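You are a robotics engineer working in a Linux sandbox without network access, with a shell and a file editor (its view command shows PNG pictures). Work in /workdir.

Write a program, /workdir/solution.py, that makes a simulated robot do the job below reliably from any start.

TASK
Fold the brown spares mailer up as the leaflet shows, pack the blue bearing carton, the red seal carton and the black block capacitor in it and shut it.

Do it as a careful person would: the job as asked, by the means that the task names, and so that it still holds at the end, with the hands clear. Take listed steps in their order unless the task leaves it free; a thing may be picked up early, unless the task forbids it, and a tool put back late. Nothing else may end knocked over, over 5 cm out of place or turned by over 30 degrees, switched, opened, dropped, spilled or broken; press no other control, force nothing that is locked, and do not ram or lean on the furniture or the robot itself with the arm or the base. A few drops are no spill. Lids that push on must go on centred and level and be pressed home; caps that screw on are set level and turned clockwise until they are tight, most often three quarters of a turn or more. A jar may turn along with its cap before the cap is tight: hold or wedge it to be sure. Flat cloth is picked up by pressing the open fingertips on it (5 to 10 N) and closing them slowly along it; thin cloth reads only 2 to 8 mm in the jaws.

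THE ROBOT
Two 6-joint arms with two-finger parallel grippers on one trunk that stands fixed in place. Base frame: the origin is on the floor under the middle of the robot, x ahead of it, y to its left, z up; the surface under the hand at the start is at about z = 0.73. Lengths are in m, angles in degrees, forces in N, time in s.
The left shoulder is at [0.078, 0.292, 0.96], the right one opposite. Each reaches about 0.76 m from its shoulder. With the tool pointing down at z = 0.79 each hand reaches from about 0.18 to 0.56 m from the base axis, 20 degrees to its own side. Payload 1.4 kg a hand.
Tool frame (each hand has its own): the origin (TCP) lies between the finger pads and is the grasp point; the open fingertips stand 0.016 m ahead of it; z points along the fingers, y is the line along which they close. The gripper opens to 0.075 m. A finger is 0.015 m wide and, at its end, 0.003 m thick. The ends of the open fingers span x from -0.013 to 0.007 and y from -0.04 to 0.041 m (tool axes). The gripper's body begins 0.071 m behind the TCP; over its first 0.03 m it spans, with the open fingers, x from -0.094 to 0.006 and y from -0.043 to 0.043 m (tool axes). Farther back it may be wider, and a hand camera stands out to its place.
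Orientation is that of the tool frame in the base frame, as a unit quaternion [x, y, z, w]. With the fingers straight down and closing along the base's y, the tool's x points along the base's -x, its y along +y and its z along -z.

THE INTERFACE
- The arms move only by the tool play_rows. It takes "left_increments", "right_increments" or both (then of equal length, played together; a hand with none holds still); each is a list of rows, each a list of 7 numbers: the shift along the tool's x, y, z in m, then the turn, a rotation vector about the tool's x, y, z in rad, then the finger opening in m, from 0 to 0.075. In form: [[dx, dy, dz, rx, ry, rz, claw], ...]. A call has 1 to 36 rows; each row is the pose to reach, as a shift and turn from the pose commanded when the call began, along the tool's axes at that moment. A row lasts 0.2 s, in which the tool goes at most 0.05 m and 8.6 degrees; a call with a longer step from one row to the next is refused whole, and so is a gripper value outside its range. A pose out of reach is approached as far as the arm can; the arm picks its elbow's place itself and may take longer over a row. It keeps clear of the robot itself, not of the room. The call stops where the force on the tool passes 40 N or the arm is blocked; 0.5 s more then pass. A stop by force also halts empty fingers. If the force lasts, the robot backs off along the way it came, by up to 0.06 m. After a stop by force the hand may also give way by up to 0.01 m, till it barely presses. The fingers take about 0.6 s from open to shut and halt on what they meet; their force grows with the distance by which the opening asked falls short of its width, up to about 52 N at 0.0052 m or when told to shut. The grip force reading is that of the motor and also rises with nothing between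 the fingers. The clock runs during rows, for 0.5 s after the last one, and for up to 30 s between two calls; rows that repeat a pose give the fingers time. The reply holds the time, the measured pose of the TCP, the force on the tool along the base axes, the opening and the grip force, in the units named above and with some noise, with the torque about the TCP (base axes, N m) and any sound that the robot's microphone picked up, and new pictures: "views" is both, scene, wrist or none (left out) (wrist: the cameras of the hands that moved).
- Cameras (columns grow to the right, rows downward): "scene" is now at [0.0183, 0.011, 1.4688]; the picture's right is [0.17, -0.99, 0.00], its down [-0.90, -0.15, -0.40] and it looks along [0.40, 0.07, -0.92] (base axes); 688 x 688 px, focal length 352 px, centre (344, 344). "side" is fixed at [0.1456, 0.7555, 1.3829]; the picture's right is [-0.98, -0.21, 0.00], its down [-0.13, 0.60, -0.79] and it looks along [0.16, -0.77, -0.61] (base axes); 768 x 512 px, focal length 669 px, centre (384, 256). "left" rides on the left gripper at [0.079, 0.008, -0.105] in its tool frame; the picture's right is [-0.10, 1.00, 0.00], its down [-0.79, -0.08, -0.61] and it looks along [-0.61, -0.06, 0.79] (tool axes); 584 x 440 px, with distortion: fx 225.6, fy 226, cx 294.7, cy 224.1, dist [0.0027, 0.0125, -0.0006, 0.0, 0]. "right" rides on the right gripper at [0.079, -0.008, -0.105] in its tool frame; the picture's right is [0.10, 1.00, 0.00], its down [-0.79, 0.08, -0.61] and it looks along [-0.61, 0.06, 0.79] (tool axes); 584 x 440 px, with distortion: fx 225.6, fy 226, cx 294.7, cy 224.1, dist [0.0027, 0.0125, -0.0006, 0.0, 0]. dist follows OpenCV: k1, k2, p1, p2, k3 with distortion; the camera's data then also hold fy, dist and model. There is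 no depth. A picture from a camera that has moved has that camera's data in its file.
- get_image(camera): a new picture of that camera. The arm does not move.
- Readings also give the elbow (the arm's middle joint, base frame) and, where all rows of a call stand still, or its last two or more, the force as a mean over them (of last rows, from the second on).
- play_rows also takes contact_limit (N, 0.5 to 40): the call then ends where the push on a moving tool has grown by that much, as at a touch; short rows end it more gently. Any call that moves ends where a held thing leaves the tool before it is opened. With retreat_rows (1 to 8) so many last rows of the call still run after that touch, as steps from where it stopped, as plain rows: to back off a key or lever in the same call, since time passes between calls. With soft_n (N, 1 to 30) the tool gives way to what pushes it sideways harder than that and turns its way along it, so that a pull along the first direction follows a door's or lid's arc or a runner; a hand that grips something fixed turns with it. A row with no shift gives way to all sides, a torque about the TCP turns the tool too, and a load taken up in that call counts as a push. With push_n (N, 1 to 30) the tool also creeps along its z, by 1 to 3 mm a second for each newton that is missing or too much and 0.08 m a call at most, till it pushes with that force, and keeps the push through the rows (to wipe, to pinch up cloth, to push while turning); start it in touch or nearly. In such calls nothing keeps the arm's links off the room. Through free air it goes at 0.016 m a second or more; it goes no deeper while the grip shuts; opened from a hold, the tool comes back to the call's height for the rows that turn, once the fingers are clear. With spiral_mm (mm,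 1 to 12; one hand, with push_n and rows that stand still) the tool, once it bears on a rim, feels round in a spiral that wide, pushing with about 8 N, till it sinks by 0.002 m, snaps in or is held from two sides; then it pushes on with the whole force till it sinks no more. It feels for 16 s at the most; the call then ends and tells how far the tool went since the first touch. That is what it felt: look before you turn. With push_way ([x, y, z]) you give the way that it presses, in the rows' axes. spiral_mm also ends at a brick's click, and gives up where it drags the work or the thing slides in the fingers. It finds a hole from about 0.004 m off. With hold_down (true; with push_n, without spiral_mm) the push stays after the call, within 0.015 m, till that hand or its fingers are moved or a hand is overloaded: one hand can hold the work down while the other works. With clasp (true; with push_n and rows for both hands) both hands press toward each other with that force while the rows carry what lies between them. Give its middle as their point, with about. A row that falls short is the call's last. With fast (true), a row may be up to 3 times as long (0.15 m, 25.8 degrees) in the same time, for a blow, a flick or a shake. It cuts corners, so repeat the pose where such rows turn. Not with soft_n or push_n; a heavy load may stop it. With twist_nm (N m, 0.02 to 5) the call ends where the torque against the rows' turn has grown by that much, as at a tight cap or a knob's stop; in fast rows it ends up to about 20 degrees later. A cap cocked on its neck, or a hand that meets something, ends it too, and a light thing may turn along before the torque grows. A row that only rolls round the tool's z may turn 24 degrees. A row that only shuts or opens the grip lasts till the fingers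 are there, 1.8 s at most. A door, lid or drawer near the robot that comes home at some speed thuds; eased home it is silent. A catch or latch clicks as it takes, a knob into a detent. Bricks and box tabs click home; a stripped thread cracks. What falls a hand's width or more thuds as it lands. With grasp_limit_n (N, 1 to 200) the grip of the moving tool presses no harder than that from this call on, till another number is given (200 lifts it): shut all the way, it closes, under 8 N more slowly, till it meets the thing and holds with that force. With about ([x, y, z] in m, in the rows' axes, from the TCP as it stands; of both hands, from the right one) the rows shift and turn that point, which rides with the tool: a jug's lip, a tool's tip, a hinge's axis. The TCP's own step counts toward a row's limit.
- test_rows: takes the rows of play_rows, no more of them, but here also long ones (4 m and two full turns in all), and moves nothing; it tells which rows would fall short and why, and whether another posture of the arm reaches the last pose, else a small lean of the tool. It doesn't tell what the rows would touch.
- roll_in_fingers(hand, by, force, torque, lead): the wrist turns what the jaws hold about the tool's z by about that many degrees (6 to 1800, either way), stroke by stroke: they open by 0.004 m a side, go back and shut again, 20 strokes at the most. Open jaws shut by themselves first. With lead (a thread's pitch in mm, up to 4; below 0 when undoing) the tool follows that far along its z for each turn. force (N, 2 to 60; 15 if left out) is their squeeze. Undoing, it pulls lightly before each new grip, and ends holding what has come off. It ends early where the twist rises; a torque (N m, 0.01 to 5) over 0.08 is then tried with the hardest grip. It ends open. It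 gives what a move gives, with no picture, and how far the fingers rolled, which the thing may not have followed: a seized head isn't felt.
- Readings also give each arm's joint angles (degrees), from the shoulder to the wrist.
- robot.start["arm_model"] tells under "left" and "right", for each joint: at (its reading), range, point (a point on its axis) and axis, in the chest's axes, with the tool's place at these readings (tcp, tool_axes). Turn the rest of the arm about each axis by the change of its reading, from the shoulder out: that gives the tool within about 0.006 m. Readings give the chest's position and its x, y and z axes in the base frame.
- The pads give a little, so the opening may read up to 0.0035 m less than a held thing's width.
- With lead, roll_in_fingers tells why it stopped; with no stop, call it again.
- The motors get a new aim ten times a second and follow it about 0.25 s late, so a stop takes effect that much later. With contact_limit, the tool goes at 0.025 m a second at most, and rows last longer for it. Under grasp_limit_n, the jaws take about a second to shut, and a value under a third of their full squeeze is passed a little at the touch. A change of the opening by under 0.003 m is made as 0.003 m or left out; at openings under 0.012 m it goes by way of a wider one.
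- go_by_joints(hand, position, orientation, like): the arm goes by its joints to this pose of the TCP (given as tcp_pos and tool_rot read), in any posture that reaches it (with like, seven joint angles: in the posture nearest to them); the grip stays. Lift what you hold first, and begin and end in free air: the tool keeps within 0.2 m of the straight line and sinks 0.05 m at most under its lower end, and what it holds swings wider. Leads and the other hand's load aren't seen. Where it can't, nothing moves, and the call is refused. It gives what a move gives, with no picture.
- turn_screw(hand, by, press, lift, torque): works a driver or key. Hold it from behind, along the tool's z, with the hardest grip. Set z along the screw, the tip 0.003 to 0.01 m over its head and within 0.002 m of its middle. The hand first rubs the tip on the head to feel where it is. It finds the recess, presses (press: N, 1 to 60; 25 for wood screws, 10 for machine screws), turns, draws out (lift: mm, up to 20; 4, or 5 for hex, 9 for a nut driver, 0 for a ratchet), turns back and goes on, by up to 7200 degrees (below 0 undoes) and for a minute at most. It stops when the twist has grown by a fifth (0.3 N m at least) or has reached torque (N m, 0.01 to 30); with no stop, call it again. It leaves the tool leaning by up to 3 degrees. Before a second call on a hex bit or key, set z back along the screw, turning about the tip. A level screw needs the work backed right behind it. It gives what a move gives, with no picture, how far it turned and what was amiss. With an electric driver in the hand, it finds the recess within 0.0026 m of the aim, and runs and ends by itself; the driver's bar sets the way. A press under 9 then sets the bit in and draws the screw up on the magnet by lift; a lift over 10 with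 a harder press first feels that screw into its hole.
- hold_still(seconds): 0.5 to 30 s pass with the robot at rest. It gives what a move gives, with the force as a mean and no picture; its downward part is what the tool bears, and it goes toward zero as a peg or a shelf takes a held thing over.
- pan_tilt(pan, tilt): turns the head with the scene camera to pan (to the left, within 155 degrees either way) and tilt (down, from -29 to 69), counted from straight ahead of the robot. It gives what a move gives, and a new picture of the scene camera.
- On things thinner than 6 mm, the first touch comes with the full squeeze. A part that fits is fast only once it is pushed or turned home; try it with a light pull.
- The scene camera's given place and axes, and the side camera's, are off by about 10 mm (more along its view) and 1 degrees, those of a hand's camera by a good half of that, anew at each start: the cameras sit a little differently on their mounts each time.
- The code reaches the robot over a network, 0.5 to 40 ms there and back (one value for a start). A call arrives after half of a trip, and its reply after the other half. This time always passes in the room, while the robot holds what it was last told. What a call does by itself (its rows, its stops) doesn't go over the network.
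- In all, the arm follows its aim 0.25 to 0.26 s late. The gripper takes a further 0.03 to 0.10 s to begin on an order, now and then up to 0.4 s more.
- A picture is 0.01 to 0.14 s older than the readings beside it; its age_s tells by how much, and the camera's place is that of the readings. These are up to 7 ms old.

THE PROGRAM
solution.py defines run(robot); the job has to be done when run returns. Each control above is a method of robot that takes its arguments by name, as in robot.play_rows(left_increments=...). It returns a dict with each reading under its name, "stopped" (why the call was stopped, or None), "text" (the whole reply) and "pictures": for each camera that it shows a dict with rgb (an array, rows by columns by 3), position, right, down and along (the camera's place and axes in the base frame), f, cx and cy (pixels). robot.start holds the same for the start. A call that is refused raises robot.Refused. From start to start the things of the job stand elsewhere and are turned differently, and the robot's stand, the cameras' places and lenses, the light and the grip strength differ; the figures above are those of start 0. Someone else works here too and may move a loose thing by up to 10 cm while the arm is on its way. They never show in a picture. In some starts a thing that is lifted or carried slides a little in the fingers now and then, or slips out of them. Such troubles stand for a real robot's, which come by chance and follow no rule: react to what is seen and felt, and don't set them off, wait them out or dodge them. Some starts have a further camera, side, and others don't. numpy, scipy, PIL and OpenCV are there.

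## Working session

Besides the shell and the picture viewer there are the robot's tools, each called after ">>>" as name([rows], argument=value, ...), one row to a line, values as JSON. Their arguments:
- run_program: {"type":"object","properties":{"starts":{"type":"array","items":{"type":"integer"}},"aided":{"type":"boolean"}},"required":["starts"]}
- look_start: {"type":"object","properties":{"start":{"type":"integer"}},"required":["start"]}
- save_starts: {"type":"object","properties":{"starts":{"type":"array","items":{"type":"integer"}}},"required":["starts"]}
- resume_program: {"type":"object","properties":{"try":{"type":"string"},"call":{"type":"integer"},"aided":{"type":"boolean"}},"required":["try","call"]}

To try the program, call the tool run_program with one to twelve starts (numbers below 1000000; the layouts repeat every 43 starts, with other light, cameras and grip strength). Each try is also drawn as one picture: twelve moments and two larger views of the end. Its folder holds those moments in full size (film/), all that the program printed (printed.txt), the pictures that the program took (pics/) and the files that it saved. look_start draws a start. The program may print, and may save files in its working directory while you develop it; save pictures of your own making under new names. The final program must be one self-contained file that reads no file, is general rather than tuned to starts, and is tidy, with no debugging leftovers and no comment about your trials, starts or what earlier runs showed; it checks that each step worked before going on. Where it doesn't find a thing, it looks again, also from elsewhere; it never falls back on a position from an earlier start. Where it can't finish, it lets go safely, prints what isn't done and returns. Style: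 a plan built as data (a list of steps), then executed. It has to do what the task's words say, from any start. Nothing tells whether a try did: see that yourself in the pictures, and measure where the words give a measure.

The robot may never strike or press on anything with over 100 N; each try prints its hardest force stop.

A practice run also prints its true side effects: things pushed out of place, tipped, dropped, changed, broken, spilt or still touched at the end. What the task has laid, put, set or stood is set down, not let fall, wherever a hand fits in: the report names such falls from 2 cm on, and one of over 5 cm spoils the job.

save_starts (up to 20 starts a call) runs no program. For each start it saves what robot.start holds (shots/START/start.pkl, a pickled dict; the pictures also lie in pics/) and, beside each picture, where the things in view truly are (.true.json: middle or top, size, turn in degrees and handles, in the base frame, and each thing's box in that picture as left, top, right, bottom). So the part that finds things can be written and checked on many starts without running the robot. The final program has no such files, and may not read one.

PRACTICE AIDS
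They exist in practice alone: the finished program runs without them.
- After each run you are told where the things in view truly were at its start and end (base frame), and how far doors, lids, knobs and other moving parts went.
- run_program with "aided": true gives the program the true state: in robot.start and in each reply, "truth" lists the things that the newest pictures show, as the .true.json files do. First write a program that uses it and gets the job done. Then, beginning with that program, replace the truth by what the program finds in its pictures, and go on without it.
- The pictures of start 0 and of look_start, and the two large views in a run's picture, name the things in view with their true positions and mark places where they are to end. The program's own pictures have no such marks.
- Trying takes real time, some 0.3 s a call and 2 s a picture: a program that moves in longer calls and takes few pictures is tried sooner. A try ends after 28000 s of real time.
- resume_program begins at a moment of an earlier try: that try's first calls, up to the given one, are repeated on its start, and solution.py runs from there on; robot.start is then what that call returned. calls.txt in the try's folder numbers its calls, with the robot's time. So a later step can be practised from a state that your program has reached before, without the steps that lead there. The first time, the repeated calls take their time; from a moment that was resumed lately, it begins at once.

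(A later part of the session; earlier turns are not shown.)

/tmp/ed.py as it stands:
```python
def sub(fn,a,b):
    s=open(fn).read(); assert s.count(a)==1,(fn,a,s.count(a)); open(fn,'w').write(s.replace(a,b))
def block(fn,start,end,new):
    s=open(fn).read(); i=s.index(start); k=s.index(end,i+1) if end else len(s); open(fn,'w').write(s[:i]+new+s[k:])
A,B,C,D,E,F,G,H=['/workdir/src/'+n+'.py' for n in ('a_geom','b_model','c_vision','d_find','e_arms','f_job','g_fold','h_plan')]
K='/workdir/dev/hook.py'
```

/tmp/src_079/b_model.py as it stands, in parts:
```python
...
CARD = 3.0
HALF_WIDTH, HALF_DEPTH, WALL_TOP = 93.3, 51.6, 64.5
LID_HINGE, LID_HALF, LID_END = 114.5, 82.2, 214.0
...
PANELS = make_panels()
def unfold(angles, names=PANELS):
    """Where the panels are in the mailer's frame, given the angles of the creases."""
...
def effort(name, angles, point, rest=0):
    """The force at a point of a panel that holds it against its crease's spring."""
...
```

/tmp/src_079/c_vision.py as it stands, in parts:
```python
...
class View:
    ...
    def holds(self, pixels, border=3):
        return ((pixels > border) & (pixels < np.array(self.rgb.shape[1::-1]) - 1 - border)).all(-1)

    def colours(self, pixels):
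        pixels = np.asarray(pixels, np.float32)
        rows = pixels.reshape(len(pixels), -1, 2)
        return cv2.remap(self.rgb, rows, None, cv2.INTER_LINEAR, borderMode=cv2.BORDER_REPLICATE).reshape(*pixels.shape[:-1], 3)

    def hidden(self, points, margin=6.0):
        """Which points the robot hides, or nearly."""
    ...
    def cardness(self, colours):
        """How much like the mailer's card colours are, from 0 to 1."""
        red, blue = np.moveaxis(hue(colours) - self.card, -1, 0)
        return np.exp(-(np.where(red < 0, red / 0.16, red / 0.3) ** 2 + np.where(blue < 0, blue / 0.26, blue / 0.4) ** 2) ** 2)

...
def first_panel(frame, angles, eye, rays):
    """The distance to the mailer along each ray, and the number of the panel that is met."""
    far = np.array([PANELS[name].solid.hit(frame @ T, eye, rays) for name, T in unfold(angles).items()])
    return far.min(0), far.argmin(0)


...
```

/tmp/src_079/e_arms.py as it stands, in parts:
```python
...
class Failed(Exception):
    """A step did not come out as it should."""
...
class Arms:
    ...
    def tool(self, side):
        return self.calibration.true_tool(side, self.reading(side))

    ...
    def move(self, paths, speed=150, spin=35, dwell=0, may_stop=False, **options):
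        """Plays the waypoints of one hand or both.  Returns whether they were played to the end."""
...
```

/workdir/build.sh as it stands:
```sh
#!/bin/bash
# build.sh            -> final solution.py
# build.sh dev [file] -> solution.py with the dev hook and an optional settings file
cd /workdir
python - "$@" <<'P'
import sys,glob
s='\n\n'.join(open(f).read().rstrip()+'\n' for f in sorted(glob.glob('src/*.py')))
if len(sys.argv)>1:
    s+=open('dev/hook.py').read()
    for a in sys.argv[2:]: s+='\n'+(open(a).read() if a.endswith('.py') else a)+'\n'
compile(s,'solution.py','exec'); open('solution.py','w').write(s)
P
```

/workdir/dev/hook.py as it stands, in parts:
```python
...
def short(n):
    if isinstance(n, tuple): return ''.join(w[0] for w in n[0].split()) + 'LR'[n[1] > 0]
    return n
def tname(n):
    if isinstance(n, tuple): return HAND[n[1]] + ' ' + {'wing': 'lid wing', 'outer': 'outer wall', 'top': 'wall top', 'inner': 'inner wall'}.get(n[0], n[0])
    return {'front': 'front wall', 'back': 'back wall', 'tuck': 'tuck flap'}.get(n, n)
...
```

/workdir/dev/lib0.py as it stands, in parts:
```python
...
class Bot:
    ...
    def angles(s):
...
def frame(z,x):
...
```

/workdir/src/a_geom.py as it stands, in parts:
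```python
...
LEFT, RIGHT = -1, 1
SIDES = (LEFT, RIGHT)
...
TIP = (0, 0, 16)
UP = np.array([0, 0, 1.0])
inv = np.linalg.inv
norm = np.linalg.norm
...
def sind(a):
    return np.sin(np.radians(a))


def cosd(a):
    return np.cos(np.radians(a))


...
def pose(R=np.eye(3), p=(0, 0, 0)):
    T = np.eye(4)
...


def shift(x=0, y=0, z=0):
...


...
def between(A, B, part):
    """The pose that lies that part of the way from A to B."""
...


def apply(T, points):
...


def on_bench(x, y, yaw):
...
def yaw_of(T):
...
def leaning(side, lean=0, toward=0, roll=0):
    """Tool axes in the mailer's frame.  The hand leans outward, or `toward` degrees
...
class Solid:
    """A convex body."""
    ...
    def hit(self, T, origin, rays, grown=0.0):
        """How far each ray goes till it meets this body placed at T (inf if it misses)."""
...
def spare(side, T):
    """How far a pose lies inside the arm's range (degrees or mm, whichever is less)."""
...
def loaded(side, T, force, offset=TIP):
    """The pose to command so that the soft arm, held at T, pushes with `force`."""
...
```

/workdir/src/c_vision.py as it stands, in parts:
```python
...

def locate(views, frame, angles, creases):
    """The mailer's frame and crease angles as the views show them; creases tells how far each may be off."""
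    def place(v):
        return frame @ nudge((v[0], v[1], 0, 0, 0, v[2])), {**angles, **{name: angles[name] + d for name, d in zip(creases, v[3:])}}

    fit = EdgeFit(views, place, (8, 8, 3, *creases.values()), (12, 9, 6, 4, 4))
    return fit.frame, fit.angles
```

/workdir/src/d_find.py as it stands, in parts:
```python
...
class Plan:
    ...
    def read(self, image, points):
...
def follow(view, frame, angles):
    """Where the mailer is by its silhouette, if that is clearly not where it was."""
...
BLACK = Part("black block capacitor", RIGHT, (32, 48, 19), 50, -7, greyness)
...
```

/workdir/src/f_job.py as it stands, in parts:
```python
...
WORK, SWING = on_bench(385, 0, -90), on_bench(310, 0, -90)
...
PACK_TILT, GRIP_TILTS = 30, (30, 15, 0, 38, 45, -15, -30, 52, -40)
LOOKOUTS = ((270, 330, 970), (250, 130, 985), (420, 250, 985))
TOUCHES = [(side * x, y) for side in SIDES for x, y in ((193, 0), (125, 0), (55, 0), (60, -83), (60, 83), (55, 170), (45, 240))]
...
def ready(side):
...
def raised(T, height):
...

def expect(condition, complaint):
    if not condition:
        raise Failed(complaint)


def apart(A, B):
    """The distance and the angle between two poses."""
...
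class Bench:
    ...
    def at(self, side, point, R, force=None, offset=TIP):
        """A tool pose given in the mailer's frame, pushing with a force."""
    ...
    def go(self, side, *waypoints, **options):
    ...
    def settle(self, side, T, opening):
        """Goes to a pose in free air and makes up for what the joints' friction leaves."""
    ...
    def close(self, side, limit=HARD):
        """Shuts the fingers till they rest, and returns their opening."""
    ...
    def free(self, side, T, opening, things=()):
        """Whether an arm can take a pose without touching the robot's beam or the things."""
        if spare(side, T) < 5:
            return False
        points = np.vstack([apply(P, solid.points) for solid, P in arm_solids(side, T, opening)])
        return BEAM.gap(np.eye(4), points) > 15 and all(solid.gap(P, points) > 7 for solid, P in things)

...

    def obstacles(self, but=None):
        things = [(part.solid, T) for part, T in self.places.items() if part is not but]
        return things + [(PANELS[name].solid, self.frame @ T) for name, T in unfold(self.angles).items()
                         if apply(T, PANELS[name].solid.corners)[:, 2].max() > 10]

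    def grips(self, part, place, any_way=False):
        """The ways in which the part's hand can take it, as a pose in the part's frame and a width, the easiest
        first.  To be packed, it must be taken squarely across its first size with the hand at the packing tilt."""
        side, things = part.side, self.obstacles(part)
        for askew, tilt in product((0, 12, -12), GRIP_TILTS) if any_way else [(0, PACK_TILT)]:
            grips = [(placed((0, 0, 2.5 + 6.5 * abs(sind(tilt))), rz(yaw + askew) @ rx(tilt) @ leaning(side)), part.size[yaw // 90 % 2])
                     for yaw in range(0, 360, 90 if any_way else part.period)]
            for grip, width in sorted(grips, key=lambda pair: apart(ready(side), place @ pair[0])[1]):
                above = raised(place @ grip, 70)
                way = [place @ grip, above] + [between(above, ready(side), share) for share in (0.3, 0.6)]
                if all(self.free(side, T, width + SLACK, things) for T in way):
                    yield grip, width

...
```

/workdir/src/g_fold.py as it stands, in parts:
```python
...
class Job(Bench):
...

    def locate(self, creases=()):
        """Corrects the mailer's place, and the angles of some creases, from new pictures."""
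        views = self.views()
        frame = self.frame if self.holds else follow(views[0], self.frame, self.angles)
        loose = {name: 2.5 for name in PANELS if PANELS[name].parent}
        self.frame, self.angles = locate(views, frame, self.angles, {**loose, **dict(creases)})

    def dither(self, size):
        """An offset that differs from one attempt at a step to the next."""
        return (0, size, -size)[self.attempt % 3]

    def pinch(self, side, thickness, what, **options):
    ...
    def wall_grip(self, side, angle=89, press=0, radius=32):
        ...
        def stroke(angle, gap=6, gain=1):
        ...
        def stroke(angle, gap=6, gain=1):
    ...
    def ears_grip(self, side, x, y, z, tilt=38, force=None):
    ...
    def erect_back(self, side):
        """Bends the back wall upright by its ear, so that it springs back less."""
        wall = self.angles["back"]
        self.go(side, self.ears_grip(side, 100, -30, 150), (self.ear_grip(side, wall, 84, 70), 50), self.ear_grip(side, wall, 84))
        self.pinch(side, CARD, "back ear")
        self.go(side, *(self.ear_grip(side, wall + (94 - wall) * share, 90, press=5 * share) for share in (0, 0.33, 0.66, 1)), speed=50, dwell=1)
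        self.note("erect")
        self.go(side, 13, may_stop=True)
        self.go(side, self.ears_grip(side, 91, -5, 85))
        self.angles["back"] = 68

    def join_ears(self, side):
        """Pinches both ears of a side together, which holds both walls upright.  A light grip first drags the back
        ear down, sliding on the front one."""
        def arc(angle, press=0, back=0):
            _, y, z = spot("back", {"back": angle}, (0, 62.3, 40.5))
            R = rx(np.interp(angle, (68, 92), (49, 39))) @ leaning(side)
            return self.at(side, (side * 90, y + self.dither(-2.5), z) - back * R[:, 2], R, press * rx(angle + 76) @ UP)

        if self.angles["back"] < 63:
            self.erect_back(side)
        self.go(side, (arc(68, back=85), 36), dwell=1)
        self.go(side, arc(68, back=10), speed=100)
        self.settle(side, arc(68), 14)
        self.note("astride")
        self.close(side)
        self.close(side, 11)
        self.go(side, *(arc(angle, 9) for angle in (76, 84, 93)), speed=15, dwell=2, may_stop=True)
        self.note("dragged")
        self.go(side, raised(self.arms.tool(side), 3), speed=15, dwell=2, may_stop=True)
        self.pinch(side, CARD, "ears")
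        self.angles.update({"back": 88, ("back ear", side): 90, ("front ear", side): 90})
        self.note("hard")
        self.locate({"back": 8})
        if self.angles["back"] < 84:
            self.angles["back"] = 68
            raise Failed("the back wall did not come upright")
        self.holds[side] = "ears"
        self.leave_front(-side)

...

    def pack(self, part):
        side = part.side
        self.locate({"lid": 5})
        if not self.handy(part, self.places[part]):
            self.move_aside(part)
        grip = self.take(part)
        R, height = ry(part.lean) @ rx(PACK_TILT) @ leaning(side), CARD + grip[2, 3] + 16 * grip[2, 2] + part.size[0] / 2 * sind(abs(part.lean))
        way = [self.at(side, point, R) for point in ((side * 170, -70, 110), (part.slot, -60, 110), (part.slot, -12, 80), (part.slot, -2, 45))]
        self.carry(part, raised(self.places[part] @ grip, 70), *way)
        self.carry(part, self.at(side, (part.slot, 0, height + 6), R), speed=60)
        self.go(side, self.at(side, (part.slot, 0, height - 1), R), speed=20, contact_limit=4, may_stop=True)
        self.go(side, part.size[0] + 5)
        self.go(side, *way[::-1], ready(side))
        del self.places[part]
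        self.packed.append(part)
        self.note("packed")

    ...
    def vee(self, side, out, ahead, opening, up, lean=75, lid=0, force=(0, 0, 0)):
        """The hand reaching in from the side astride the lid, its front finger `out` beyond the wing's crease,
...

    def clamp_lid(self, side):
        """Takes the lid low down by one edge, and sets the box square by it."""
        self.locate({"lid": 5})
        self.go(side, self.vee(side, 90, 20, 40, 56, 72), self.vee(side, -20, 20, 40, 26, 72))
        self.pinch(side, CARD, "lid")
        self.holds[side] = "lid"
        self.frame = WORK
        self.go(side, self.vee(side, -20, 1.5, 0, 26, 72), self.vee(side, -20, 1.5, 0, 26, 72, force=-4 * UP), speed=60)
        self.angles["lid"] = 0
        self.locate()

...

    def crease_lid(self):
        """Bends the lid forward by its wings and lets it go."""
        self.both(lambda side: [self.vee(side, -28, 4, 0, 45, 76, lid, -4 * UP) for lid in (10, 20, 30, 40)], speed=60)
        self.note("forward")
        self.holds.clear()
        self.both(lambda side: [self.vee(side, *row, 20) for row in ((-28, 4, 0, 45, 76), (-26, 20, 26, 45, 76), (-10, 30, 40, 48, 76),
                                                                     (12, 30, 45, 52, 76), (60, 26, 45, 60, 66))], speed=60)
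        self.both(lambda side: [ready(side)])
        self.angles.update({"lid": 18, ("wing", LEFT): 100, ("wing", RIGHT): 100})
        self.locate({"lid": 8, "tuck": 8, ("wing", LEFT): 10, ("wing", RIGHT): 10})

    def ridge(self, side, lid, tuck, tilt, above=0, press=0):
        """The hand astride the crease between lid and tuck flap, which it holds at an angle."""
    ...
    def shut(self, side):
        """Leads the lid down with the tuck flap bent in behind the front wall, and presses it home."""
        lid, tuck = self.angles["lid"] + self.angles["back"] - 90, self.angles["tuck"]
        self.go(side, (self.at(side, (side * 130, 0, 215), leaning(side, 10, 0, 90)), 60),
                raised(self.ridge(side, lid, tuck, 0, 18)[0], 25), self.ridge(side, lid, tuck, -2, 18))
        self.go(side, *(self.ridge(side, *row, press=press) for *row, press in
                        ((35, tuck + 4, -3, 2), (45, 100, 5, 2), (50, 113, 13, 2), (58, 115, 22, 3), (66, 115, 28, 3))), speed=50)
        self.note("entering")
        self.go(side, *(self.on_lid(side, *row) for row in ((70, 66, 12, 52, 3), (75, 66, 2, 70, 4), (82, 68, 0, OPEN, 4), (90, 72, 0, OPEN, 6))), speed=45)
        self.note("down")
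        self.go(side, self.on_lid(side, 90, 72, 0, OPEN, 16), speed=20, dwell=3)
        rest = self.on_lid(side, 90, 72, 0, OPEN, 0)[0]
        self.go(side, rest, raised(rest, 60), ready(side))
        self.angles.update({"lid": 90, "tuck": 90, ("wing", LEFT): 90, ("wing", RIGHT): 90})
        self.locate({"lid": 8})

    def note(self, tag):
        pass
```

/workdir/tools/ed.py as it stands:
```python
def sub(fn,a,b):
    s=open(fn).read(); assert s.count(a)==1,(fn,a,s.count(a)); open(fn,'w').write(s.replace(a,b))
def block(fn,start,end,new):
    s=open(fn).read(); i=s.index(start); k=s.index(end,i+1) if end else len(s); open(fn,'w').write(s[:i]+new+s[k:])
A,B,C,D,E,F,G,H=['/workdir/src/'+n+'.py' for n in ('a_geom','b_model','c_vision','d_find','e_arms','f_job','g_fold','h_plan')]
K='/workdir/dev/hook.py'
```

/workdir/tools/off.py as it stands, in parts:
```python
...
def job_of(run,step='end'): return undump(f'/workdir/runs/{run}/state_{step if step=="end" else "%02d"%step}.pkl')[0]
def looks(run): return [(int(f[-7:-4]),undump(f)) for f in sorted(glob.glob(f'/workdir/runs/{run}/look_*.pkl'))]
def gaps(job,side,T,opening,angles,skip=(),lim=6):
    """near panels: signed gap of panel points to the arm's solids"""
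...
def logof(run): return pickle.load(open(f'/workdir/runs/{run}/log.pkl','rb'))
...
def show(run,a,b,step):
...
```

>>> run_program(starts=[5,0], aided=true)

```text
start 5: the program ran to its end; ended at 550 s after 406 calls; force stops 0; side effects: none; picture: runs/082_start5/film.png
truly, at the start (base frame, m): brown spares mailer middle [0.219, 0.015, 0.731], turned -90.0 degrees; blue bearing carton middle [0.466, 0.137, 0.738], turned -54.0 degrees; brown spares mailer inside top [0.223, 0.015, 0.733], turned -90.0 degrees; red seal carton middle [0.365, 0.256, 0.74], turned 113.0 degrees; black block capacitor middle [0.304, -0.255, 0.739], turned 109.0 degrees; brown spares mailer right back ear middle [0.301, -0.097, 0.731], turned to 0.0 degrees (shut 90.0, open 0.0); brown spares mailer left lid wing middle [0.384, 0.121, 0.731], turned to 0.0 degrees (shut 90.0, open 0.0); brown spares mailer right lid wing middle [0.384, -0.09, 0.731], turned to 0.0 degrees (shut 90.0, open 0.0); brown spares mailer left back ear middle [0.301, 0.128, 0.731], turned to 0.0 degrees (shut 90.0, open 0.0); brown spares mailer back wall middle [0.303, 0.015, 0.731], turned to -0.0 degrees (shut 90.0, open 0.0); brown spares mailer lid middle [0.384, 0.015, 0.731], turned to -0.0 degrees (shut 90.0, open 0.0); brown spares mailer right outer wall middle [0.22, -0.11, 0.731], turned to -0.0 degrees (shut 90.0, open 0.0); brown spares mailer right wall top middle [0.22, -0.145, 0.731], turned to -0.0 degrees (shut 90.0, open 0.0); brown spares mailer left wall top middle [0.219, 0.175, 0.731], turned to -0.0 degrees (shut 90.0, open 0.0); brown spares mailer left outer wall middle [0.219, 0.14, 0.731], turned to -0.0 degrees (shut 90.0, open 0.0); brown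 spares mailer left inner wall middle [0.219, 0.209, 0.731], turned to -0.0 degrees (shut 90.0, open 0.0)
truly, at the end (base frame, m): brown spares mailer middle [0.371, -0.013, 0.731], turned -88.0 degrees; blue bearing carton middle [0.362, 0.034, 0.741], turned -89.0 degrees; brown spares mailer inside top [0.375, -0.012, 0.733], turned -88.0 degrees; red seal carton middle [0.364, -0.015, 0.743], turned 93.0 degrees; black block capacitor middle [0.37, -0.065, 0.742], turned -179.0 degrees; brown spares mailer left lid wing middle [0.367, 0.064, 0.813], turned to 103.0 degrees (shut 90.0, open 0.0); brown spares mailer left wall top middle [0.368, 0.078, 0.795], turned to 80.0 degrees (shut 90.0, open 0.0); brown spares mailer right lid wing middle [0.373, -0.091, 0.813], turned to 98.6 degrees (shut 90.0, open 0.0); brown spares mailer right wall top middle [0.375, -0.103, 0.795], turned to 82.7 degrees (shut 90.0, open 0.0); brown spares mailer left front ear middle [0.339, 0.076, 0.762], turned to 89.5 degrees (shut 90.0, open 0.0); brown spares mailer left outer wall middle [0.368, 0.081, 0.763], turned to 89.6 degrees (shut 90.0, open 0.0); brown spares mailer right front ear middle [0.346, -0.104, 0.762], turned to 89.5 degrees (shut 90.0, open 0.0); brown spares mailer left inner wall middle [0.368, 0.074, 0.765], turned to 99.2 degrees (shut 90.0, open 0.0); brown spares mailer right outer wall middle [0.375, -0.106, 0.763], turned to 89.6 degrees (shut 90.0, open 0.0); brown spares mailer left back ear middle [0.396, 0.079, 0.761], turned to 89.5 degrees (shut 90.0, open 0.0); brown spares mailer right inner wall middle [0.375, -0.099, 0.765], turned to 96.6 degrees (shut 90.0, open 0.0)
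truly, parts that move: brown spares mailer right back ear turns from 90 (shut) to 0 (open) degrees: 0 at the start, 0 to 168.6 on the way, 89.5 at the end; brown spares mailer left lid wing turns from 90 (shut) to 0 (open) degrees: 0 at the start, -1.4 to 172 on the way, 103 at the end; brown spares mailer right lid wing turns from 90 (shut) to 0 (open) degrees: 0 at the start, -1.2 to 172 on the way, 98.6 at the end; brown spares mailer left back ear turns from 90 (shut) to 0 (open) degrees: 0 at the start, -0.2 to 170.4 on the way, 89.5 at the end; brown spares mailer back wall turns from 90 (shut) to 0 (open) degrees: -0 at the start, -0 to 139 on the way, 91.2 at the end; brown spares mailer lid turns from 90 (shut) to 0 (open) degrees: -0 at the start, -2.6 to 79.9 on the way, 79.9 at the end; brown spares mailer right outer wall turns from 90 (shut) to 0 (open) degrees: -0 at the start, -0 to 90.3 on the way, 89.6 at the end; brown spares mailer right wall top turns from 90 (shut) to 0 (open) degrees: -0 at the start, -0 to 98.9 on the way, 82.7 at the end
   [107] gripped 1.4:  r59.2[-1,-2,17]
   [117] gripped 1.3:  r67.7[1,-2,22]
   [121] 9: front13  r64.8[0,-3,16]
   [128] gripped 1.5:  l67.3[0,-1,14] r64.8[0,-2,15]
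   [135] 28: front41  l58.5[0,-4,12]
   [142] gripped 0.9:  l57.7[1,-2,12] r45.1[-1,0,11]
7 [96] raise the front wall: 353,1,-89/355,-14,-92
   [216] erect: back90 beL90  l2.2[-1,-2,8] r2.2[1,-1,23]
   [223] astride: back68 beL86  l14.1[0,-1,0] r2.2[1,-1,22]
   [227] dragged: back90 beL90  l3.0[1,-1,9] r2.2[1,0,21]
   [230] hard:  l2.2[0,0,-1] r2.2[2,-2,23]
15 [212] join the left ears: 384,-3,-92/387,-19,-95 back91/90
   [247] heard click
   [280] heard click
17 [261] roll the left side w: 383,-1,-91/383,-19,-93 iL87/100 iR104/97
   [308] STOP stopped in row 2 (left hand): the force on the tool changed by as much as was asked; the commanded p
   [322] STOP stopped in row 2 (right hand): the force on the tool changed by as much as was asked; the commanded 
   [334] STOP stopped in row 14 (left hand): the held thing left the tool; the commanded pose is now the measured 
21 [324-337] FAIL 384,-0,-91/384,-19,-94 lid-5/-2 tL93/80 :: pack the red seal carton: the red seal carton slipped out
   [362] STOP stopped in row 2 (left hand): the force on the tool changed by as much as was asked; the commanded p
21 [344] pack the red seal ca: 385,-0,-91/384,-19,-94 lid-4 tL94/80 tR88/82 iR103/97
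27 [387] crease the lid: 383,4,-87/382,-14,-90 lid20 tuck60 wL104/103 tL96/80 wR99/99 tR89/83 iR102/97
   [396] entering: lid61 tuck-4  l45.9[2,-4,8] r45.1[1,0,0]
   [398] down: lid80 tuck-45  l75.1[0,1,10] r45.1[0,0,-1]
28 [393] shut the lid: 372,4,-85/371,-13,-88 lid93 wL90/103 tL95/80 iL94/99 wR90/99 tR89/83 iR102/97
UNDONE []

start 0: the program ran to its end; ended at 618 s after 474 calls; force stops 0; side effects: none; picture: runs/082_start0/film.png
truly, at the start (base frame, m): brown spares mailer middle [0.31, 0.027, 0.731], turned -28.0 degrees; blue bearing carton middle [0.213, 0.225, 0.738], turned -56.0 degrees; brown spares mailer inside top [0.312, 0.031, 0.733], turned -28.0 degrees; red seal carton middle [0.424, 0.333, 0.74], turned 143.0 degrees; black block capacitor middle [0.219, -0.125, 0.739], turned -113.0 degrees; brown spares mailer front wall middle [0.271, -0.045, 0.731], turned to 0.0 degrees (shut 90.0, open 0.0); brown spares mailer left front ear middle [0.173, 0.009, 0.731], turned to -0.0 degrees (shut 90.0, open 0.0); brown spares mailer right front ear middle [0.37, -0.098, 0.731], turned to -0.0 degrees (shut 90.0, open 0.0); brown spares mailer left outer wall middle [0.2, 0.087, 0.731], turned to -0.0 degrees (shut 90.0, open 0.0); brown spares mailer back wall middle [0.35, 0.1, 0.731], turned to -0.0 degrees (shut 90.0, open 0.0); brown spares mailer right outer wall middle [0.42, -0.032, 0.731], turned to -0.0 degrees (shut 90.0, open 0.0); brown spares mailer left wall top middle [0.17, 0.104, 0.731], turned to -0.0 degrees (shut 90.0, open 0.0); brown spares mailer left back ear middle [0.25, 0.153, 0.731], turned to 0.0 degrees (shut 90.0, open 0.0); brown spares mailer right wall top middle [0.451, -0.049,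 0.731], turned to -0.0 degrees (shut 90.0, open 0.0); brown spares mailer right back ear middle [0.448, 0.045, 0.731], turned to 0.0 degrees (shut 90.0, open 0.0); brown spares mailer left inner wall middle [0.14, 0.12, 0.731], turned to -0.0 degrees (shut 90.0, open 0.0)
truly, at the end (base frame, m): brown spares mailer middle [0.395, -0.011, 0.731], turned -82.0 degrees; blue bearing carton middle [0.39, 0.034, 0.741], turned 6.0 degrees; brown spares mailer inside top [0.399, -0.01, 0.733], turned -82.0 degrees; red seal carton middle [0.399, -0.012, 0.743], turned -173.0 degrees; black block capacitor middle [0.383, -0.058, 0.742], turned -5.0 degrees; brown spares mailer left lid wing middle [0.435, 0.1, 0.844], turned to -1.0 degrees (shut 90.0, open 0.0); brown spares mailer right wall top middle [0.407, -0.1, 0.795], turned to 82.4 degrees (shut 90.0, open 0.0); brown spares mailer left wall top middle [0.383, 0.078, 0.795], turned to 80.2 degrees (shut 90.0, open 0.0); brown spares mailer right front ear middle [0.378, -0.104, 0.762], turned to 89.4 degrees (shut 90.0, open 0.0); brown spares mailer right lid wing middle [0.462, -0.108, 0.844], turned to -1.2 degrees (shut 90.0, open 0.0); brown spares mailer left front ear middle [0.354, 0.075, 0.762], turned to 89.5 degrees (shut 90.0, open 0.0); brown spares mailer left outer wall middle [0.383, 0.082, 0.763], turned to 89.6 degrees (shut 90.0, open 0.0); brown spares mailer right outer wall middle [0.407, -0.104, 0.763], turned to 89.6 degrees (shut 90.0, open 0.0); brown spares mailer right inner wall middle [0.406, -0.097, 0.765], turned to 96.9 degrees (shut 90.0, open 0.0); brown spares mailer left inner wall middle [0.384, 0.075, 0.765], turned to 99.0 degrees (shut 90.0, open 0.0); brown spares mailer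 left back ear middle [0.412, 0.082, 0.762], turned to 89.5 degrees (shut 90.0, open 0.0)
truly, parts that move: brown spares mailer front wall turns from 90 (shut) to 0 (open) degrees: 0 at the start, -27.3 to 91.3 on the way, 89.3 at the end; brown spares mailer left front ear turns from 90 (shut) to 0 (open) degrees: -0 at the start, -0 to 172 on the way, 89.5 at the end; brown spares mailer right front ear turns from 90 (shut) to 0 (open) degrees: -0 at the start, -0 to 172 on the way, 89.4 at the end; brown spares mailer left outer wall turns from 90 (shut) to 0 (open) degrees: -0 at the start, -5.1 to 90.3 on the way, 89.6 at the end; brown spares mailer back wall turns from 90 (shut) to 0 (open) degrees: -0 at the start, -0 to 139 on the way, 89.4 at the end; brown spares mailer right outer wall turns from 90 (shut) to 0 (open) degrees: -0 at the start, -0 to 90.4 on the way, 89.6 at the end; brown spares mailer left wall top turns from 90 (shut) to 0 (open) degrees: -0 at the start, -0.1 to 98.6 on the way, 80.2 at the end; brown spares mailer left back ear turns from 90 (shut) to 0 (open) degrees: 0 at the start, -0.5 to 171.6 on the way, 89.5 at the end
,-1,-87 feR5/0
   [243] erect: back90 beL91  l2.2[0,-2,7] r2.2[1,-2,20]
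   [246] REACH left  row 2 (row 2: the arm would meet the robot's body; short by 0.003 m and 1.0 degrees)
   [251] astride: back65 beL82  l14.2[-1,-5,4] r2.2[0,-1,18]
   [255] dragged: back82 beL86  l2.9[-2,-3,17] r2.2[-1,0,18]
   [258] hard:  l2.2[-2,-1,0] r2.2[1,0,19]
15 [239-264] FAIL 384,2,-93/382,1,-93 back68/82 :: join the left ears: the back wall did not come upright
   [273] astride: back68  l14.2[0,0,0] r2.2[1,-1,18]
   [277] dragged: back90 beL90  l2.8[-1,-2,12] r2.2[1,-1,18]
   [280] hard:  l2.3[0,1,0] r2.2[2,-1,20]
15 [268] join the left ears: 383,2,-92/382,2,-92 back92/90
   [309] heard click
   [342] heard click
17 [323] roll the left side w: 384,-2,-90/382,-4,-91 lid-7/-2 iL93/100
   [372] STOP stopped in row 2 (left hand): the force on the tool changed by as much as was asked; the commanded p
   [395] STOP stopped in row 2 (right hand): the force on the tool changed by as much as was asked; the commanded 
   [409] STOP stopped in row 2 (left hand): the force on the tool changed by as much as was asked; the commanded p
21 [397] pack the red seal ca: 396,-9,-82/395,-11,-82 lid-2
   [415] REACH right row 17 (row 17: joint 6 at its end (1 is at the shoulder); short by 0.007 m and 4.0 degrees)
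22 [411-419] FAIL 397,-10,-82/395,-11,-82 lid-1/-1 :: hold the lid: the right hand missed the lid
   [425] REACH right row 1 (row 1: joint 6 at its end (1 is at the shoulder); short by 0.012 m and 1.0 degrees)
   [430] REACH right row 17 (row 17: joint 6 at its end (1 is at the shoulder); short by 0.005 m and 3.0 degrees)
22 [426-434] FAIL 397,-9,-82/395,-11,-82 lid-1/-1 :: hold the lid: the right hand missed the lid
   [440] REACH right row 1 (row 1: joint 6 at its end (1 is at the shoulder); short by 0.016 m and 1.0 degrees)
   [445] REACH right row 17 (row 17: joint 6 at its end (1 is at the shoulder); short by 0.005 m and 3.0 degrees)
22 [441-449] FAIL 397,-10,-82/395,-11,-82 lid-1/-1 :: hold the lid: the right hand missed the lid
   [455] REACH right row 1 (row 1: joint 6 at its end (1 is at the shoulder); short by 0.011 m and 1.0 degrees)
   [460] REACH right row 17 (row 17: joint 6 at its end (1 is at the shoulder); short by 0.005 m and 3.0 degrees)
22 [456-464] FAIL 396,-9,-82/395,-11,-82 lid-1/-1 :: hold the lid: the right hand missed the lid
   [470] REACH right row 1 (row 1: joint 6 at its end (1 is at the shoulder); short by 0.016 m and 1.0 degrees)
UNDONE ['hold the lid']
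```

```bash
cd /workdir; head -24 runs/082_start0/printed.txt | cut -c1-170; python - <<'P'
exec(open('/workdir/tools/off.py').read())
for n,L in looks('082_start5'):
    if n>362: print(n,L['step'][:16],round(L['angles']['tuck']),{k[2:]:v['now'] for k,v in L['truth'].items() if k in('m lid','m tuck flap','m back wall')})
show('082_start5',366,402,23)
for n,L in looks('082_start0'):
    if 350<n<416: print(n,L['step'][:16],L['truth'].get('m',{}).get('centre'),L['truth'].get('m',{}).get('yaw'))
P
```

```text
   [125] gripped 0.2:  r63.6[1,-4,22]
   [136] gripped 0.3:  r65.0[1,-3,21]
   [140] 9: front14  r64.7[-1,-3,17]
   [150] gripped 0.7:  l64.8[-1,-2,14] r64.7[-1,-2,16]
   [157] 28: front42  l58.2[1,-2,14]
   [165] gripped -0.0:  l58.2[0,-2,14] r45.1[-1,1,4]
   [171] STOP stopped in row 1 (right hand): the held thing left the tool; the commanded pose is now the measured 
   [173] STOP stopped in row 1 (right hand): the held thing left the tool; the commanded pose is now the measured 
7 [113] raise the front wall: 362,-3,-87/361,-1,-87 feR5/0
   [243] erect: back90 beL91  l2.2[0,-2,7] r2.2[1,-2,20]
   [246] REACH left  row 2 (row 2: the arm would meet the robot's body; short by 0.003 m and 1.0 degrees)
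   [251] astride: back65 beL82  l14.2[-1,-5,4] r2.2[0,-1,18]
   [255] dragged: back82 beL86  l2.9[-2,-3,17] r2.2[-1,0,18]
   [258] hard:  l2.2[-2,-1,0] r2.2[1,0,19]
15 [239-264] FAIL 384,2,-93/382,1,-93 back68/82 :: join the left ears: the back wall did not come upright
   [273] astride: back68  l14.2[0,0,0] r2.2[1,-1,18]
   [277] dragged: back90 beL90  l2.8[-1,-2,12] r2.2[1,-1,18]
   [280] hard:  l2.3[0,1,0] r2.2[2,-1,20]
15 [268] join the left ears: 383,2,-92/382,2,-92 back92/90
   [309] heard click
   [342] heard click
17 [323] roll the left side w: 384,-2,-90/382,-4,-91 lid-7/-2 iL93/100
   [372] STOP stopped in row 2 (left hand): the force on the tool changed by as much as was asked; the commanded p
   [395] STOP stopped in row 2 (right hand): the force on the tool changed by as much as was asked; the commanded 
367 hold the lid 0 {'tuck flap': 0.0}
373 hold the lid 1 {'back wall': 89.8, 'lid': 2.5, 'tuck flap': 0.0}
379 fold the tuck fl 80 {'back wall': 90.3, 'lid': 1.2, 'tuck flap': 2.5}
393 crease the lid 76 {}
403 shut the lid 90 {}
406 shut the lid 90 {}
368 r[67,48,90] o39.6 g0 F[-1,-1,-1] 
369 r[68,48,89] o2.2 g54 F[1,0,1] 
370 r[66,49,88] o2.2 g54 F[3,-1,8] 
374 l[-48,104,205] o54.8 g0 F[0,3,0] 
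375 l[-55,68,132] o30.0 g0 F[0,1,2] 
376 l[-150,43,197] o60.3 g0 F[1,-1,1] 
380 l[-135,76,122] o51.1 g0 F[-1,1,0] 
381 l[-63,37,114] o25.2 g0 F[-1,0,0] 
382 l[-63,34,109] o5.6 g39 F[-1,-1,6] 
383 r[68,48,82] o30.3 g0 F[0,0,0] 
384 r[151,51,116] o30.3 g0 F[-1,-1,1] 
385 r[114,94,117] o50.0 g0 F[-1,-2,0] 
386 r[48,45,111] o22.2 g1 F[2,0,1] 
387 r[47,43,109] o6.3 g26 F[1,2,2] 
388 l[-60,6,98] o5.9 g9 F[-4,-1,7] r[50,15,96] o6.3 g25 F[2,0,4] 
389 l[-147,6,119] o45.5 g0 F[0,0,-1] r[136,26,117] o45.1 g0 F[1,-1,0] 
390 l[-266,-120,200] o45.5 g0 F[0,0,0] r[276,-113,196] o45.1 g0 F[0,0,-1] 
394 l[-17,12,159] o69.6 g0 F[0,0,0] 
395 l[-17,-25,83] o45.9 g8 F[2,-4,8] 
397 l[-12,-46,70] o75.1 g2 F[-1,1,10] 
399 l[-12,-47,69] o75.1 g1 F[-1,1,18] 
400 l[-267,-122,200] o74.7 g0 F[0,0,-1] 
351 roll the left si [0.384, -0.007, 0.732] -92.0
356 roll the left si [0.382, -0.004, 0.732] -91.0
362 pack the blue be [0.384, -0.005, 0.731] -91.0
377 pack the black b [0.385, -0.005, 0.731] -91.0
384 pack the black b [0.387, 0.002, 0.731] -88.0
400 pack the red sea [0.395, -0.011, 0.731] -82.0
414 hold the lid [0.395, -0.011, 0.731] -82.0
```

View /workdir/runs/082_start5/film.png

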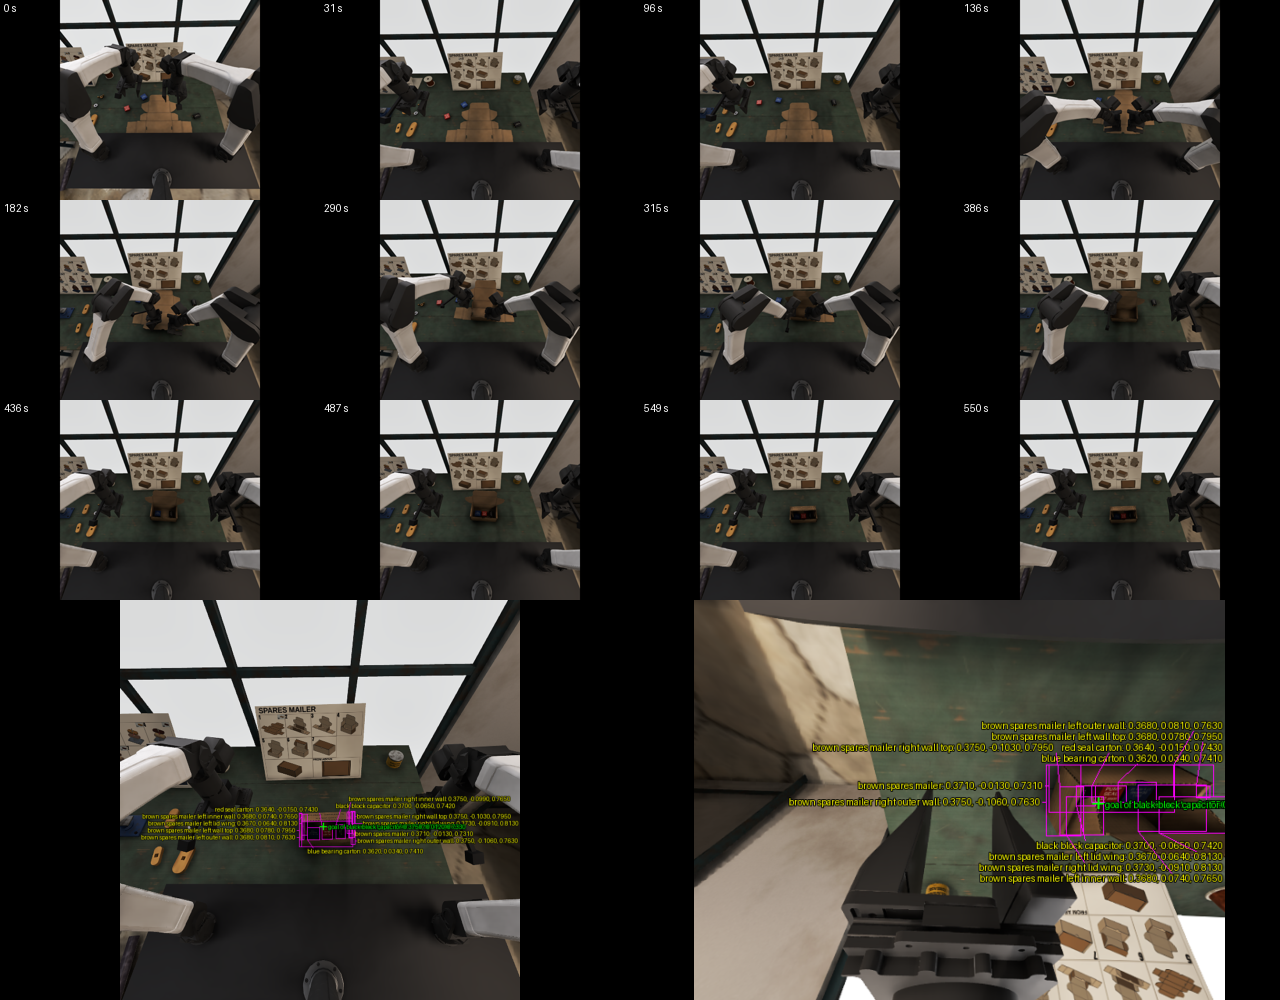

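```bash
cd /workdir; python - <<'P'
exec(open('/workdir/tools/off.py').read())
show('082_start0',374,397,20); j=job_of('082_start0',20); print(np.round(j.places[BLACK][:2,3]),yaw_of(j.places[BLACK]))
print([(n,L['caller'],[round(x*1e3) for x in L['truth'].get('black block capacitor',{}).get('centre',[])]) for n,L in looks('082_start0') if 355<n<401])
g,w=next(j.grips(BLACK,j.places[BLACK])); T=j.places[BLACK]@g; print(T[:3,2]*100)
way=[ready(RIGHT),raised(T,70)]
for k in np.linspace(0,1,6): print(gaps(j,RIGHT,between(*way,k),56,j.angles,lim=15),end=' ')
j=job_of('082_start5',23); F=j.frame
for n,nm,kw,r in logof('082_start5'):
    if n in (373,374,375,376): j.arms.reply=r; T=inv(F)@j.arms.tool(RIGHT); print(n,apply(T,TIP),T[:3,1]*57.3)
P
```

```text
374 l[-274,-118,198] o49.0 g0 F[1,-2,0] 
378 r[215,126,78] o55.4 g0 F[2,1,5] 
380 r[270,-108,201] o55.4 g0 F[0,2,0] 
381 l[-334,-120,239] o49.0 g0 F[0,0,-1] r[331,-109,240] o55.4 g0 F[-1,0,0] 
385 r[218,120,78] o55.4 g0 F[-1,0,0] 
387 r[218,116,77] o55.4 g0 F[0,0,0] 
389 r[215,117,39] o55.4 g0 F[0,0,0] 
390 r[212,116,38] o55.4 g0 F[2,-1,0] 
391 r[211,117,4] o55.4 g0 F[2,0,1] 
392 r[212,117,5] o31.7 g11 F[-1,0,0] 
393 r[54,6,45] o31.7 g11 F[0,1,0] 
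394 r[53,7,18] o31.7 g11 F[1,-1,0] 
395 r[53,8,17] o31.7 g11 F[-1,1,1] 
396 r[54,7,17] o36.7 g0 F[0,1,0] 
397 r[270,-112,201] o36.7 g0 F[0,-1,0] 
[ 500. -220.] -169.69515353122478
[(356, 'locate', [492, -218, 739]), (362, 'locate', [492, -218, 739]), (377, 'locate', [492, -218, 739]), (384, 'find_parts', [492, -218, 739]), (400, 'locate', [383, -58, 742])]
[  8.9 -49.2 -86.6]
{} {} {} {} {} {'lid': (6, 9), 'tuck': (6, 9), 'wR': (13, 9)} Traceback (most recent call last):
  File "<stdin>", line 9, in <module>
  File "src", line 825, in tool
  File "src", line 821, in reading
KeyError: 'right_tool_rot'
```

```bash
cd /workdir; python - <<'P'
exec(open('/workdir/tools/ed.py').read())
sub(C,'def locate(views,','''def likeliest(views, frame, angles, name, choices):
    """The angle of a crease, out of some choices, with which the mailer's silhouette best covers what looks like card."""
    scores = np.zeros(len(choices))
    for view in views:
        pixels = np.mgrid[3:view.rgb.shape[1]:5, 3:view.rgb.shape[0]:5].reshape(2, -1).T
        eye, rays = view.pose[:3, 3], view.rays(pixels)
        near = Solid(block((-240, 240), (-130, 280), (0, 240))).hit(frame, eye, rays) < np.inf
        if near.any():
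            pixels, rays = pixels[near], rays[near]
            card = (view.cardness(view.colours(pixels)) - 0.5) * ~view.hidden(eye + rays * norm(frame[:3, 3] - eye))
            scores += [card[first_panel(frame, {**angles, name: angle}, eye, rays)[0] < np.inf].sum() for angle in choices]
    return choices[scores.argmax()]


def locate(views,''')
P
cat > /tmp/t.py <<'P'
exec(open('/workdir/tools/off.py').read())
import time
for run in ('077_start31','082_start5'):
    for n,L in looks(run):
        if L['step'].startswith(('fold the tuck','crease the lid','shut')) and len(L['views'])==3:
            A=dict(L['angles']); t=time.time(); o=''
            for name in ('tuck',)+((('wing',-1),('wing',1),'lid') if not L['step'].startswith('fold') else ()):
                a=likeliest(L['views'],L['frame'],A,name,range(-20,121,10) if name!='lid' else range(0,91,10)); A[name]=a
                o+=f" {short(name)}{a}/{L['truth'].get('m '+tname(name),{}).get('now')}"
            print(run,n,L['step'][:14],o,round(time.time()-t,1))
j=job_of('082_start5',22)
for yaw,dx,dy in ((0,0,0),(8,0,0),(-8,0,0),(4,12,-10),(4,-12,10)):
    j.frame=on_bench(385+dx,dy,-90+yaw)
    print(yaw,dx,dy,[[round(spare(RIGHT,j.vee(RIGHT,*r,lean)[0])) for r in ((90,20,40,56),(-20,20,40,26),(-20,1.5,0,26))] for lean in (72,66,60)],
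      [round(spare(LEFT,j.vee(LEFT,*r)[0])) for r in ((-34,-24,55,140,76),(-34,41,55,108,76),(-34,23,28,69,76),(42,-20,50,56),(-28,4,0,45))])
j.frame=WORK; A=j.angles
for s in SIDES:
  for r in (32,45): print(s,r,gaps(j,s,j.wall_grip(s,radius=r),30,A,lim=12))
for lean in (72,66,60): print(lean,gaps(j,RIGHT,j.vee(RIGHT,-20,1.5,0,26,lean)[0],3,{**A,'tuck':160,'lid':0},skip=('lid',('wing',1)),lim=20))
P
python /tmp/t.py
```

```text
077_start31 370 fold the tuck   tuck90/84.0 1.3
077_start31 387 crease the lid  tuck30/83.8 wL40/103.2 wR120/98.9 lid20/None 2.1
077_start31 390 shut the lid  tuck80/83.8 wL100/103.2 wR100/98.9 lid20/None 2.0
082_start5 379 fold the tuck   tuck10/2.5 1.3
082_start5 393 crease the lid  tuck10/None wL110/103.2 wR100/98.8 lid20/None 1.8
082_start5 403 shut the lid  tuck70/None wL-20/103.0 wR-20/98.6 lid70/None 1.7
082_start5 406 shut the lid  tuck90/None wL-20/103.0 wR-20/98.6 lid50/None 1.8
0 0 0 [[12, 20, 20], [20, 26, 26], [26, 32, 32]] [16, 18, 18, 13, 18]
8 0 0 [[-5, 17, 17], [5, 23, 23], [12, 29, 29]] [22, 25, 24, 15, 24]
-8 0 0 [[16, 26, 26], [22, 31, 31], [29, 37, 37]] [13, 13, 13, 10, 14]
4 12 -10 [[-1, 17, 17], [9, 24, 24], [16, 30, 30]] [20, 22, 22, 14, 22]
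4 -12 10 [[7, 19, 19], [16, 25, 25], [22, 31, 31]] [18, 20, 20, 14, 20]
-1 32 {'front': (12, 4), 'feL': (8, 4), 'oL': (9, 4), 'tL': (4, 4), 'iL': (4, 4)}
-1 45 {'front': (12, 3), 'feL': (11, 3), 'oL': (11, 3), 'tL': (6, 3), 'iL': (6, 3)}
1 32 {'front': (12, 1), 'feR': (8, 1), 'oR': (8, 1), 'tR': (2, 1), 'iR': (2, 1)}
1 45 {'front': (12, 0), 'feR': (8, 0), 'oR': (8, 0), 'tR': (2, 0), 'iR': (2, 0)}
72 {'back': (16, 0), 'tuck': (2, 4)}
66 {'back': (15, 3), 'tuck': (-1, 4)}
60 {'back': (14, 0), 'tuck': (-5, 4)}
```

```bash
cd /workdir; python - <<'P'
exec(open('/workdir/tools/ed.py').read())
sub(F,"all(solid.gap(P, points) > 7 for solid, P in things)","all(solid.gap(P, points) > gap for solid, P, gap in things)")
block(F,'    def obstacles(self','    def grips(self','''    def obstacles(self, but=None):
        """The bodies that stand on the bench, each with its pose and the gap to keep from it."""
        return [(part.solid, T, 7) for part, T in self.places.items() if part is not but] + walls(self.frame, self.angles)

''')
sub(F,"        side, things = part.side, self.obstacles(part)\n","        side, things = part.side, self.obstacles(part) + ([] if any_way else walls(WORK, OPEN_BOX))\n")
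sub(F,"def expect(","""def walls(frame, angles):
    return [(PANELS[name].solid, frame @ T, 22) for name, T in unfold(angles).items()
            if apply(T, PANELS[name].solid.corners)[:, 2].max() > 10]


def expect(""")
sub(F,"LOOKOUTS =","""OPEN_BOX = {"front": 90, "back": 90, **{(name, side): 90 for name in ("front ear", "back ear", "outer", "top", "inner") for side in SIDES}}
LOOKOUTS =""")
block(G,'    def locate(self','    def dither(self','''    def locate(self, creases=(), scans=()):
        """Corrects the mailer's place, and the angles of some creases, from new pictures.  `creases` tells how far
        each may be off; `scans` gives choices for those that may be anywhere."""
        views = self.views()
        loose = {**{name: 2.5 for name in PANELS if PANELS[name].parent}, **dict(creases)}
        frame = self.frame if self.holds else follow(views[0], self.frame, self.angles)
        self.frame, self.angles = locate(views, frame, self.angles, loose)
        for name, choices in dict(scans).items():
            angle = likeliest(views, self.frame, self.angles, name, choices)
            if abs(angle - self.angles[name]) > 15:
                self.frame, self.angles = locate(views, self.frame, {**self.angles, name: angle}, loose)

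''')
sub(G,'''    def pack(self, part):
        side = part.side
        self.locate({"lid": 5})
''','''    def square_box(self):
        """Takes the open box back to its place by its front wall, if it has strayed."""
        def grip(z):
            return self.at(side, (side * 32, -HALF_DEPTH, z), leaning(side, 15, 0, 90))

        for _ in range(3):
            self.locate({"lid": 5})
            distance, angle = apart(self.frame, WORK)
            if distance < 15 and angle < 5:
                return
            side = LEFT if self.frame[1, 3] > 0 else RIGHT
            self.go(side, (grip(130), 36), grip(44))
            self.pinch(side, CARD, "front wall")
            self.frame = WORK
            self.go(side, grip(45), speed=80, dwell=1)
            self.settle(side, grip(44), 0)
            self.go(side, 30)
            self.go(side, grip(130), ready(side))
        raise Failed("the box does not stay in its place")

    def pack(self, part):
        side = part.side
        self.square_box()
''')
block(G,'    def clamp_lid(self','    def crease_lid(self','''    def stroke(self, side, marks, away):
        """Pushes a flap along marks (pose, opening, force) and goes away.  The hand makes up for its lag, and the
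        other one, which holds the lid, braces itself against the push."""
        held, aim, lag = self.arms.tool(-side), self.arms.aim(-side), np.zeros(3)
        for T, opening, force in marks + marks[-1:]:
            force = self.frame[:3, :3] @ force
            self.arms.move({side: [(shift(*lag) @ loaded(side, T, force), opening)],
                            -side: [loaded(-side, aim, -force, apply(inv(held) @ T, TIP))]}, speed=80, may_stop=True)
            miss = apply(self.arms.tool(-side) @ inv(held) @ T, TIP) - apply(self.arms.tool(side), TIP)
            lag = np.clip(lag + 0.7 * miss, -20, 20)
            self.note(np.round(self.frame[:3, :3].T @ lag))
        self.arms.move({side: away, -side: [aim]}, speed=70)

    def clamp_lid(self, side):
        """Takes the lid low down by one edge, and sets the box square by it."""
        self.square_box()
        lid = self.angles["lid"] + self.angles["back"] - 90
        self.go(side, self.vee(side, 90, 20, 40, 56, 62, lid), self.vee(side, -20, 20, 40, 26, 72, lid))
        self.pinch(side, CARD, "lid")
        self.holds[side], self.frame = "lid", WORK
        self.go(side, self.vee(side, -20, 1.5, 0, 26, 72), self.vee(side, -20, 1.5, 0, 26, 72, force=-4 * UP), speed=60)
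        self.angles["lid"] = 0
        self.locate()

    def unclamp_lid(self, side):
        self.holds.pop(side, None)
        self.go(side, 30)
        self.go(side, self.vee(side, 75, 15, 30, 55, 70))

    def fold_tuck(self, side):
        def finger(angle, radius, opening, out=-34, lean=76):
            gap = 1.5 + 7 * sind(angle) + 7 * max(0, cosd(angle))
            return self.vee(side, out, radius * sind(angle) - gap * cosd(angle), opening,
                            LID_END - LID_HINGE + radius * cosd(angle) + gap * sind(angle), lean)

        self.go(side, self.vee(side, 80, -24, 55, 140, 62), self.vee(side, -34, -24, 55, 140, 76))
        rows = ((15, 41, 55), (40, 41, 55), (65, 41, 55), (90, 41, 55), (112, 40, 50), (132, 39, 42), (150, 38, 28))
        self.stroke(side, [(*finger(*row), effort("tuck", {"back": 90, "tuck": row[0]}, (0, LID_END + row[1]))) for row in rows],
                    [finger(*row) for row in ((125, 40, 48), (100, 44, 60), (75, 48, 60), (65, 48, 60), (65, 48, 60, 70, 62))])
        self.angles["tuck"] = 80
        self.locate({"tuck": 12}, {"tuck": range(0, 101, 20)})
        expect(self.angles["tuck"] > 60, "the tuck flap does not stay in")

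    def fold_wing(self, side):
        """Strokes a wing over and pinches it flat on the lid."""
        name = ("wing", side)

        def mark(angle, radius, opening, up):
            ahead = radius * sind(angle) - 1.5 * cosd(angle) * (2 + cosd(angle))
            return (*self.vee(side, radius * cosd(angle) + 2 * sind(angle), ahead, opening, up),
                    effort(name, {"back": 90, name: angle}, (side * (LID_HALF + radius), 170)))

        self.go(side, self.vee(side, 75, -24, 50, 56, 64), self.vee(side, 42, -20, 50, 56))
        rows = ((15, 42, 52, 56), (40, 42, 52, 56), (65, 41, 52, 55), (90, 40, 50, 53), (112, 38, 43, 50), (132, 35, 34, 47), (150, 32, 22, 45))
        self.stroke(side, [mark(*row) for row in rows], [self.vee(side, -29, 5, 8, 45), self.vee(side, -28, 4, 0, 45, force=-3 * UP)])
        opening = self.close(side)
        self.note("pinched")
        expect(1.5 * CARD < opening < 4 * CARD, "the wing did not fold over")
        self.angles[name], self.holds[side] = 170, "wing"

''')
sub(G,'''        self.locate({"lid": 8, "tuck": 8, ("wing", LEFT): 10, ("wing", RIGHT): 10})
''','''        self.locate({"lid": 8, "tuck": 8, ("wing", LEFT): 10, ("wing", RIGHT): 10})
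        expect(min(self.angles["wing", side] for side in SIDES) > 86, "the wings do not stay in")
''')
sub(G,'''        self.go(side, self.ears_grip(side, 91, -5, 85))
        self.angles["back"] = 68
''','''        self.angles["back"] = 68
''')
sub(G,'''        self.go(side, (arc(68, back=85), 36), dwell=1)
''','''        self.go(side, self.ears_grip(side, 91, -10, 90))
        self.go(side, 40)
''')
sub(G,'''        self.locate({"lid": 8})

    def note''','''        self.locate({"lid": 8}, {"lid": range(10, 91, 10)})
        expect(self.angles["lid"] > 84, "the lid does not stay shut")

    def note''')
P
./build.sh dev "NOTES=lambda i: i in (23,24,26,28)" "VERBOSE=lambda i: i in (23,27,28)" "RESUME=('082_start5',23)" "RETRY=lambda i:False"
```

```text
(no output)
```

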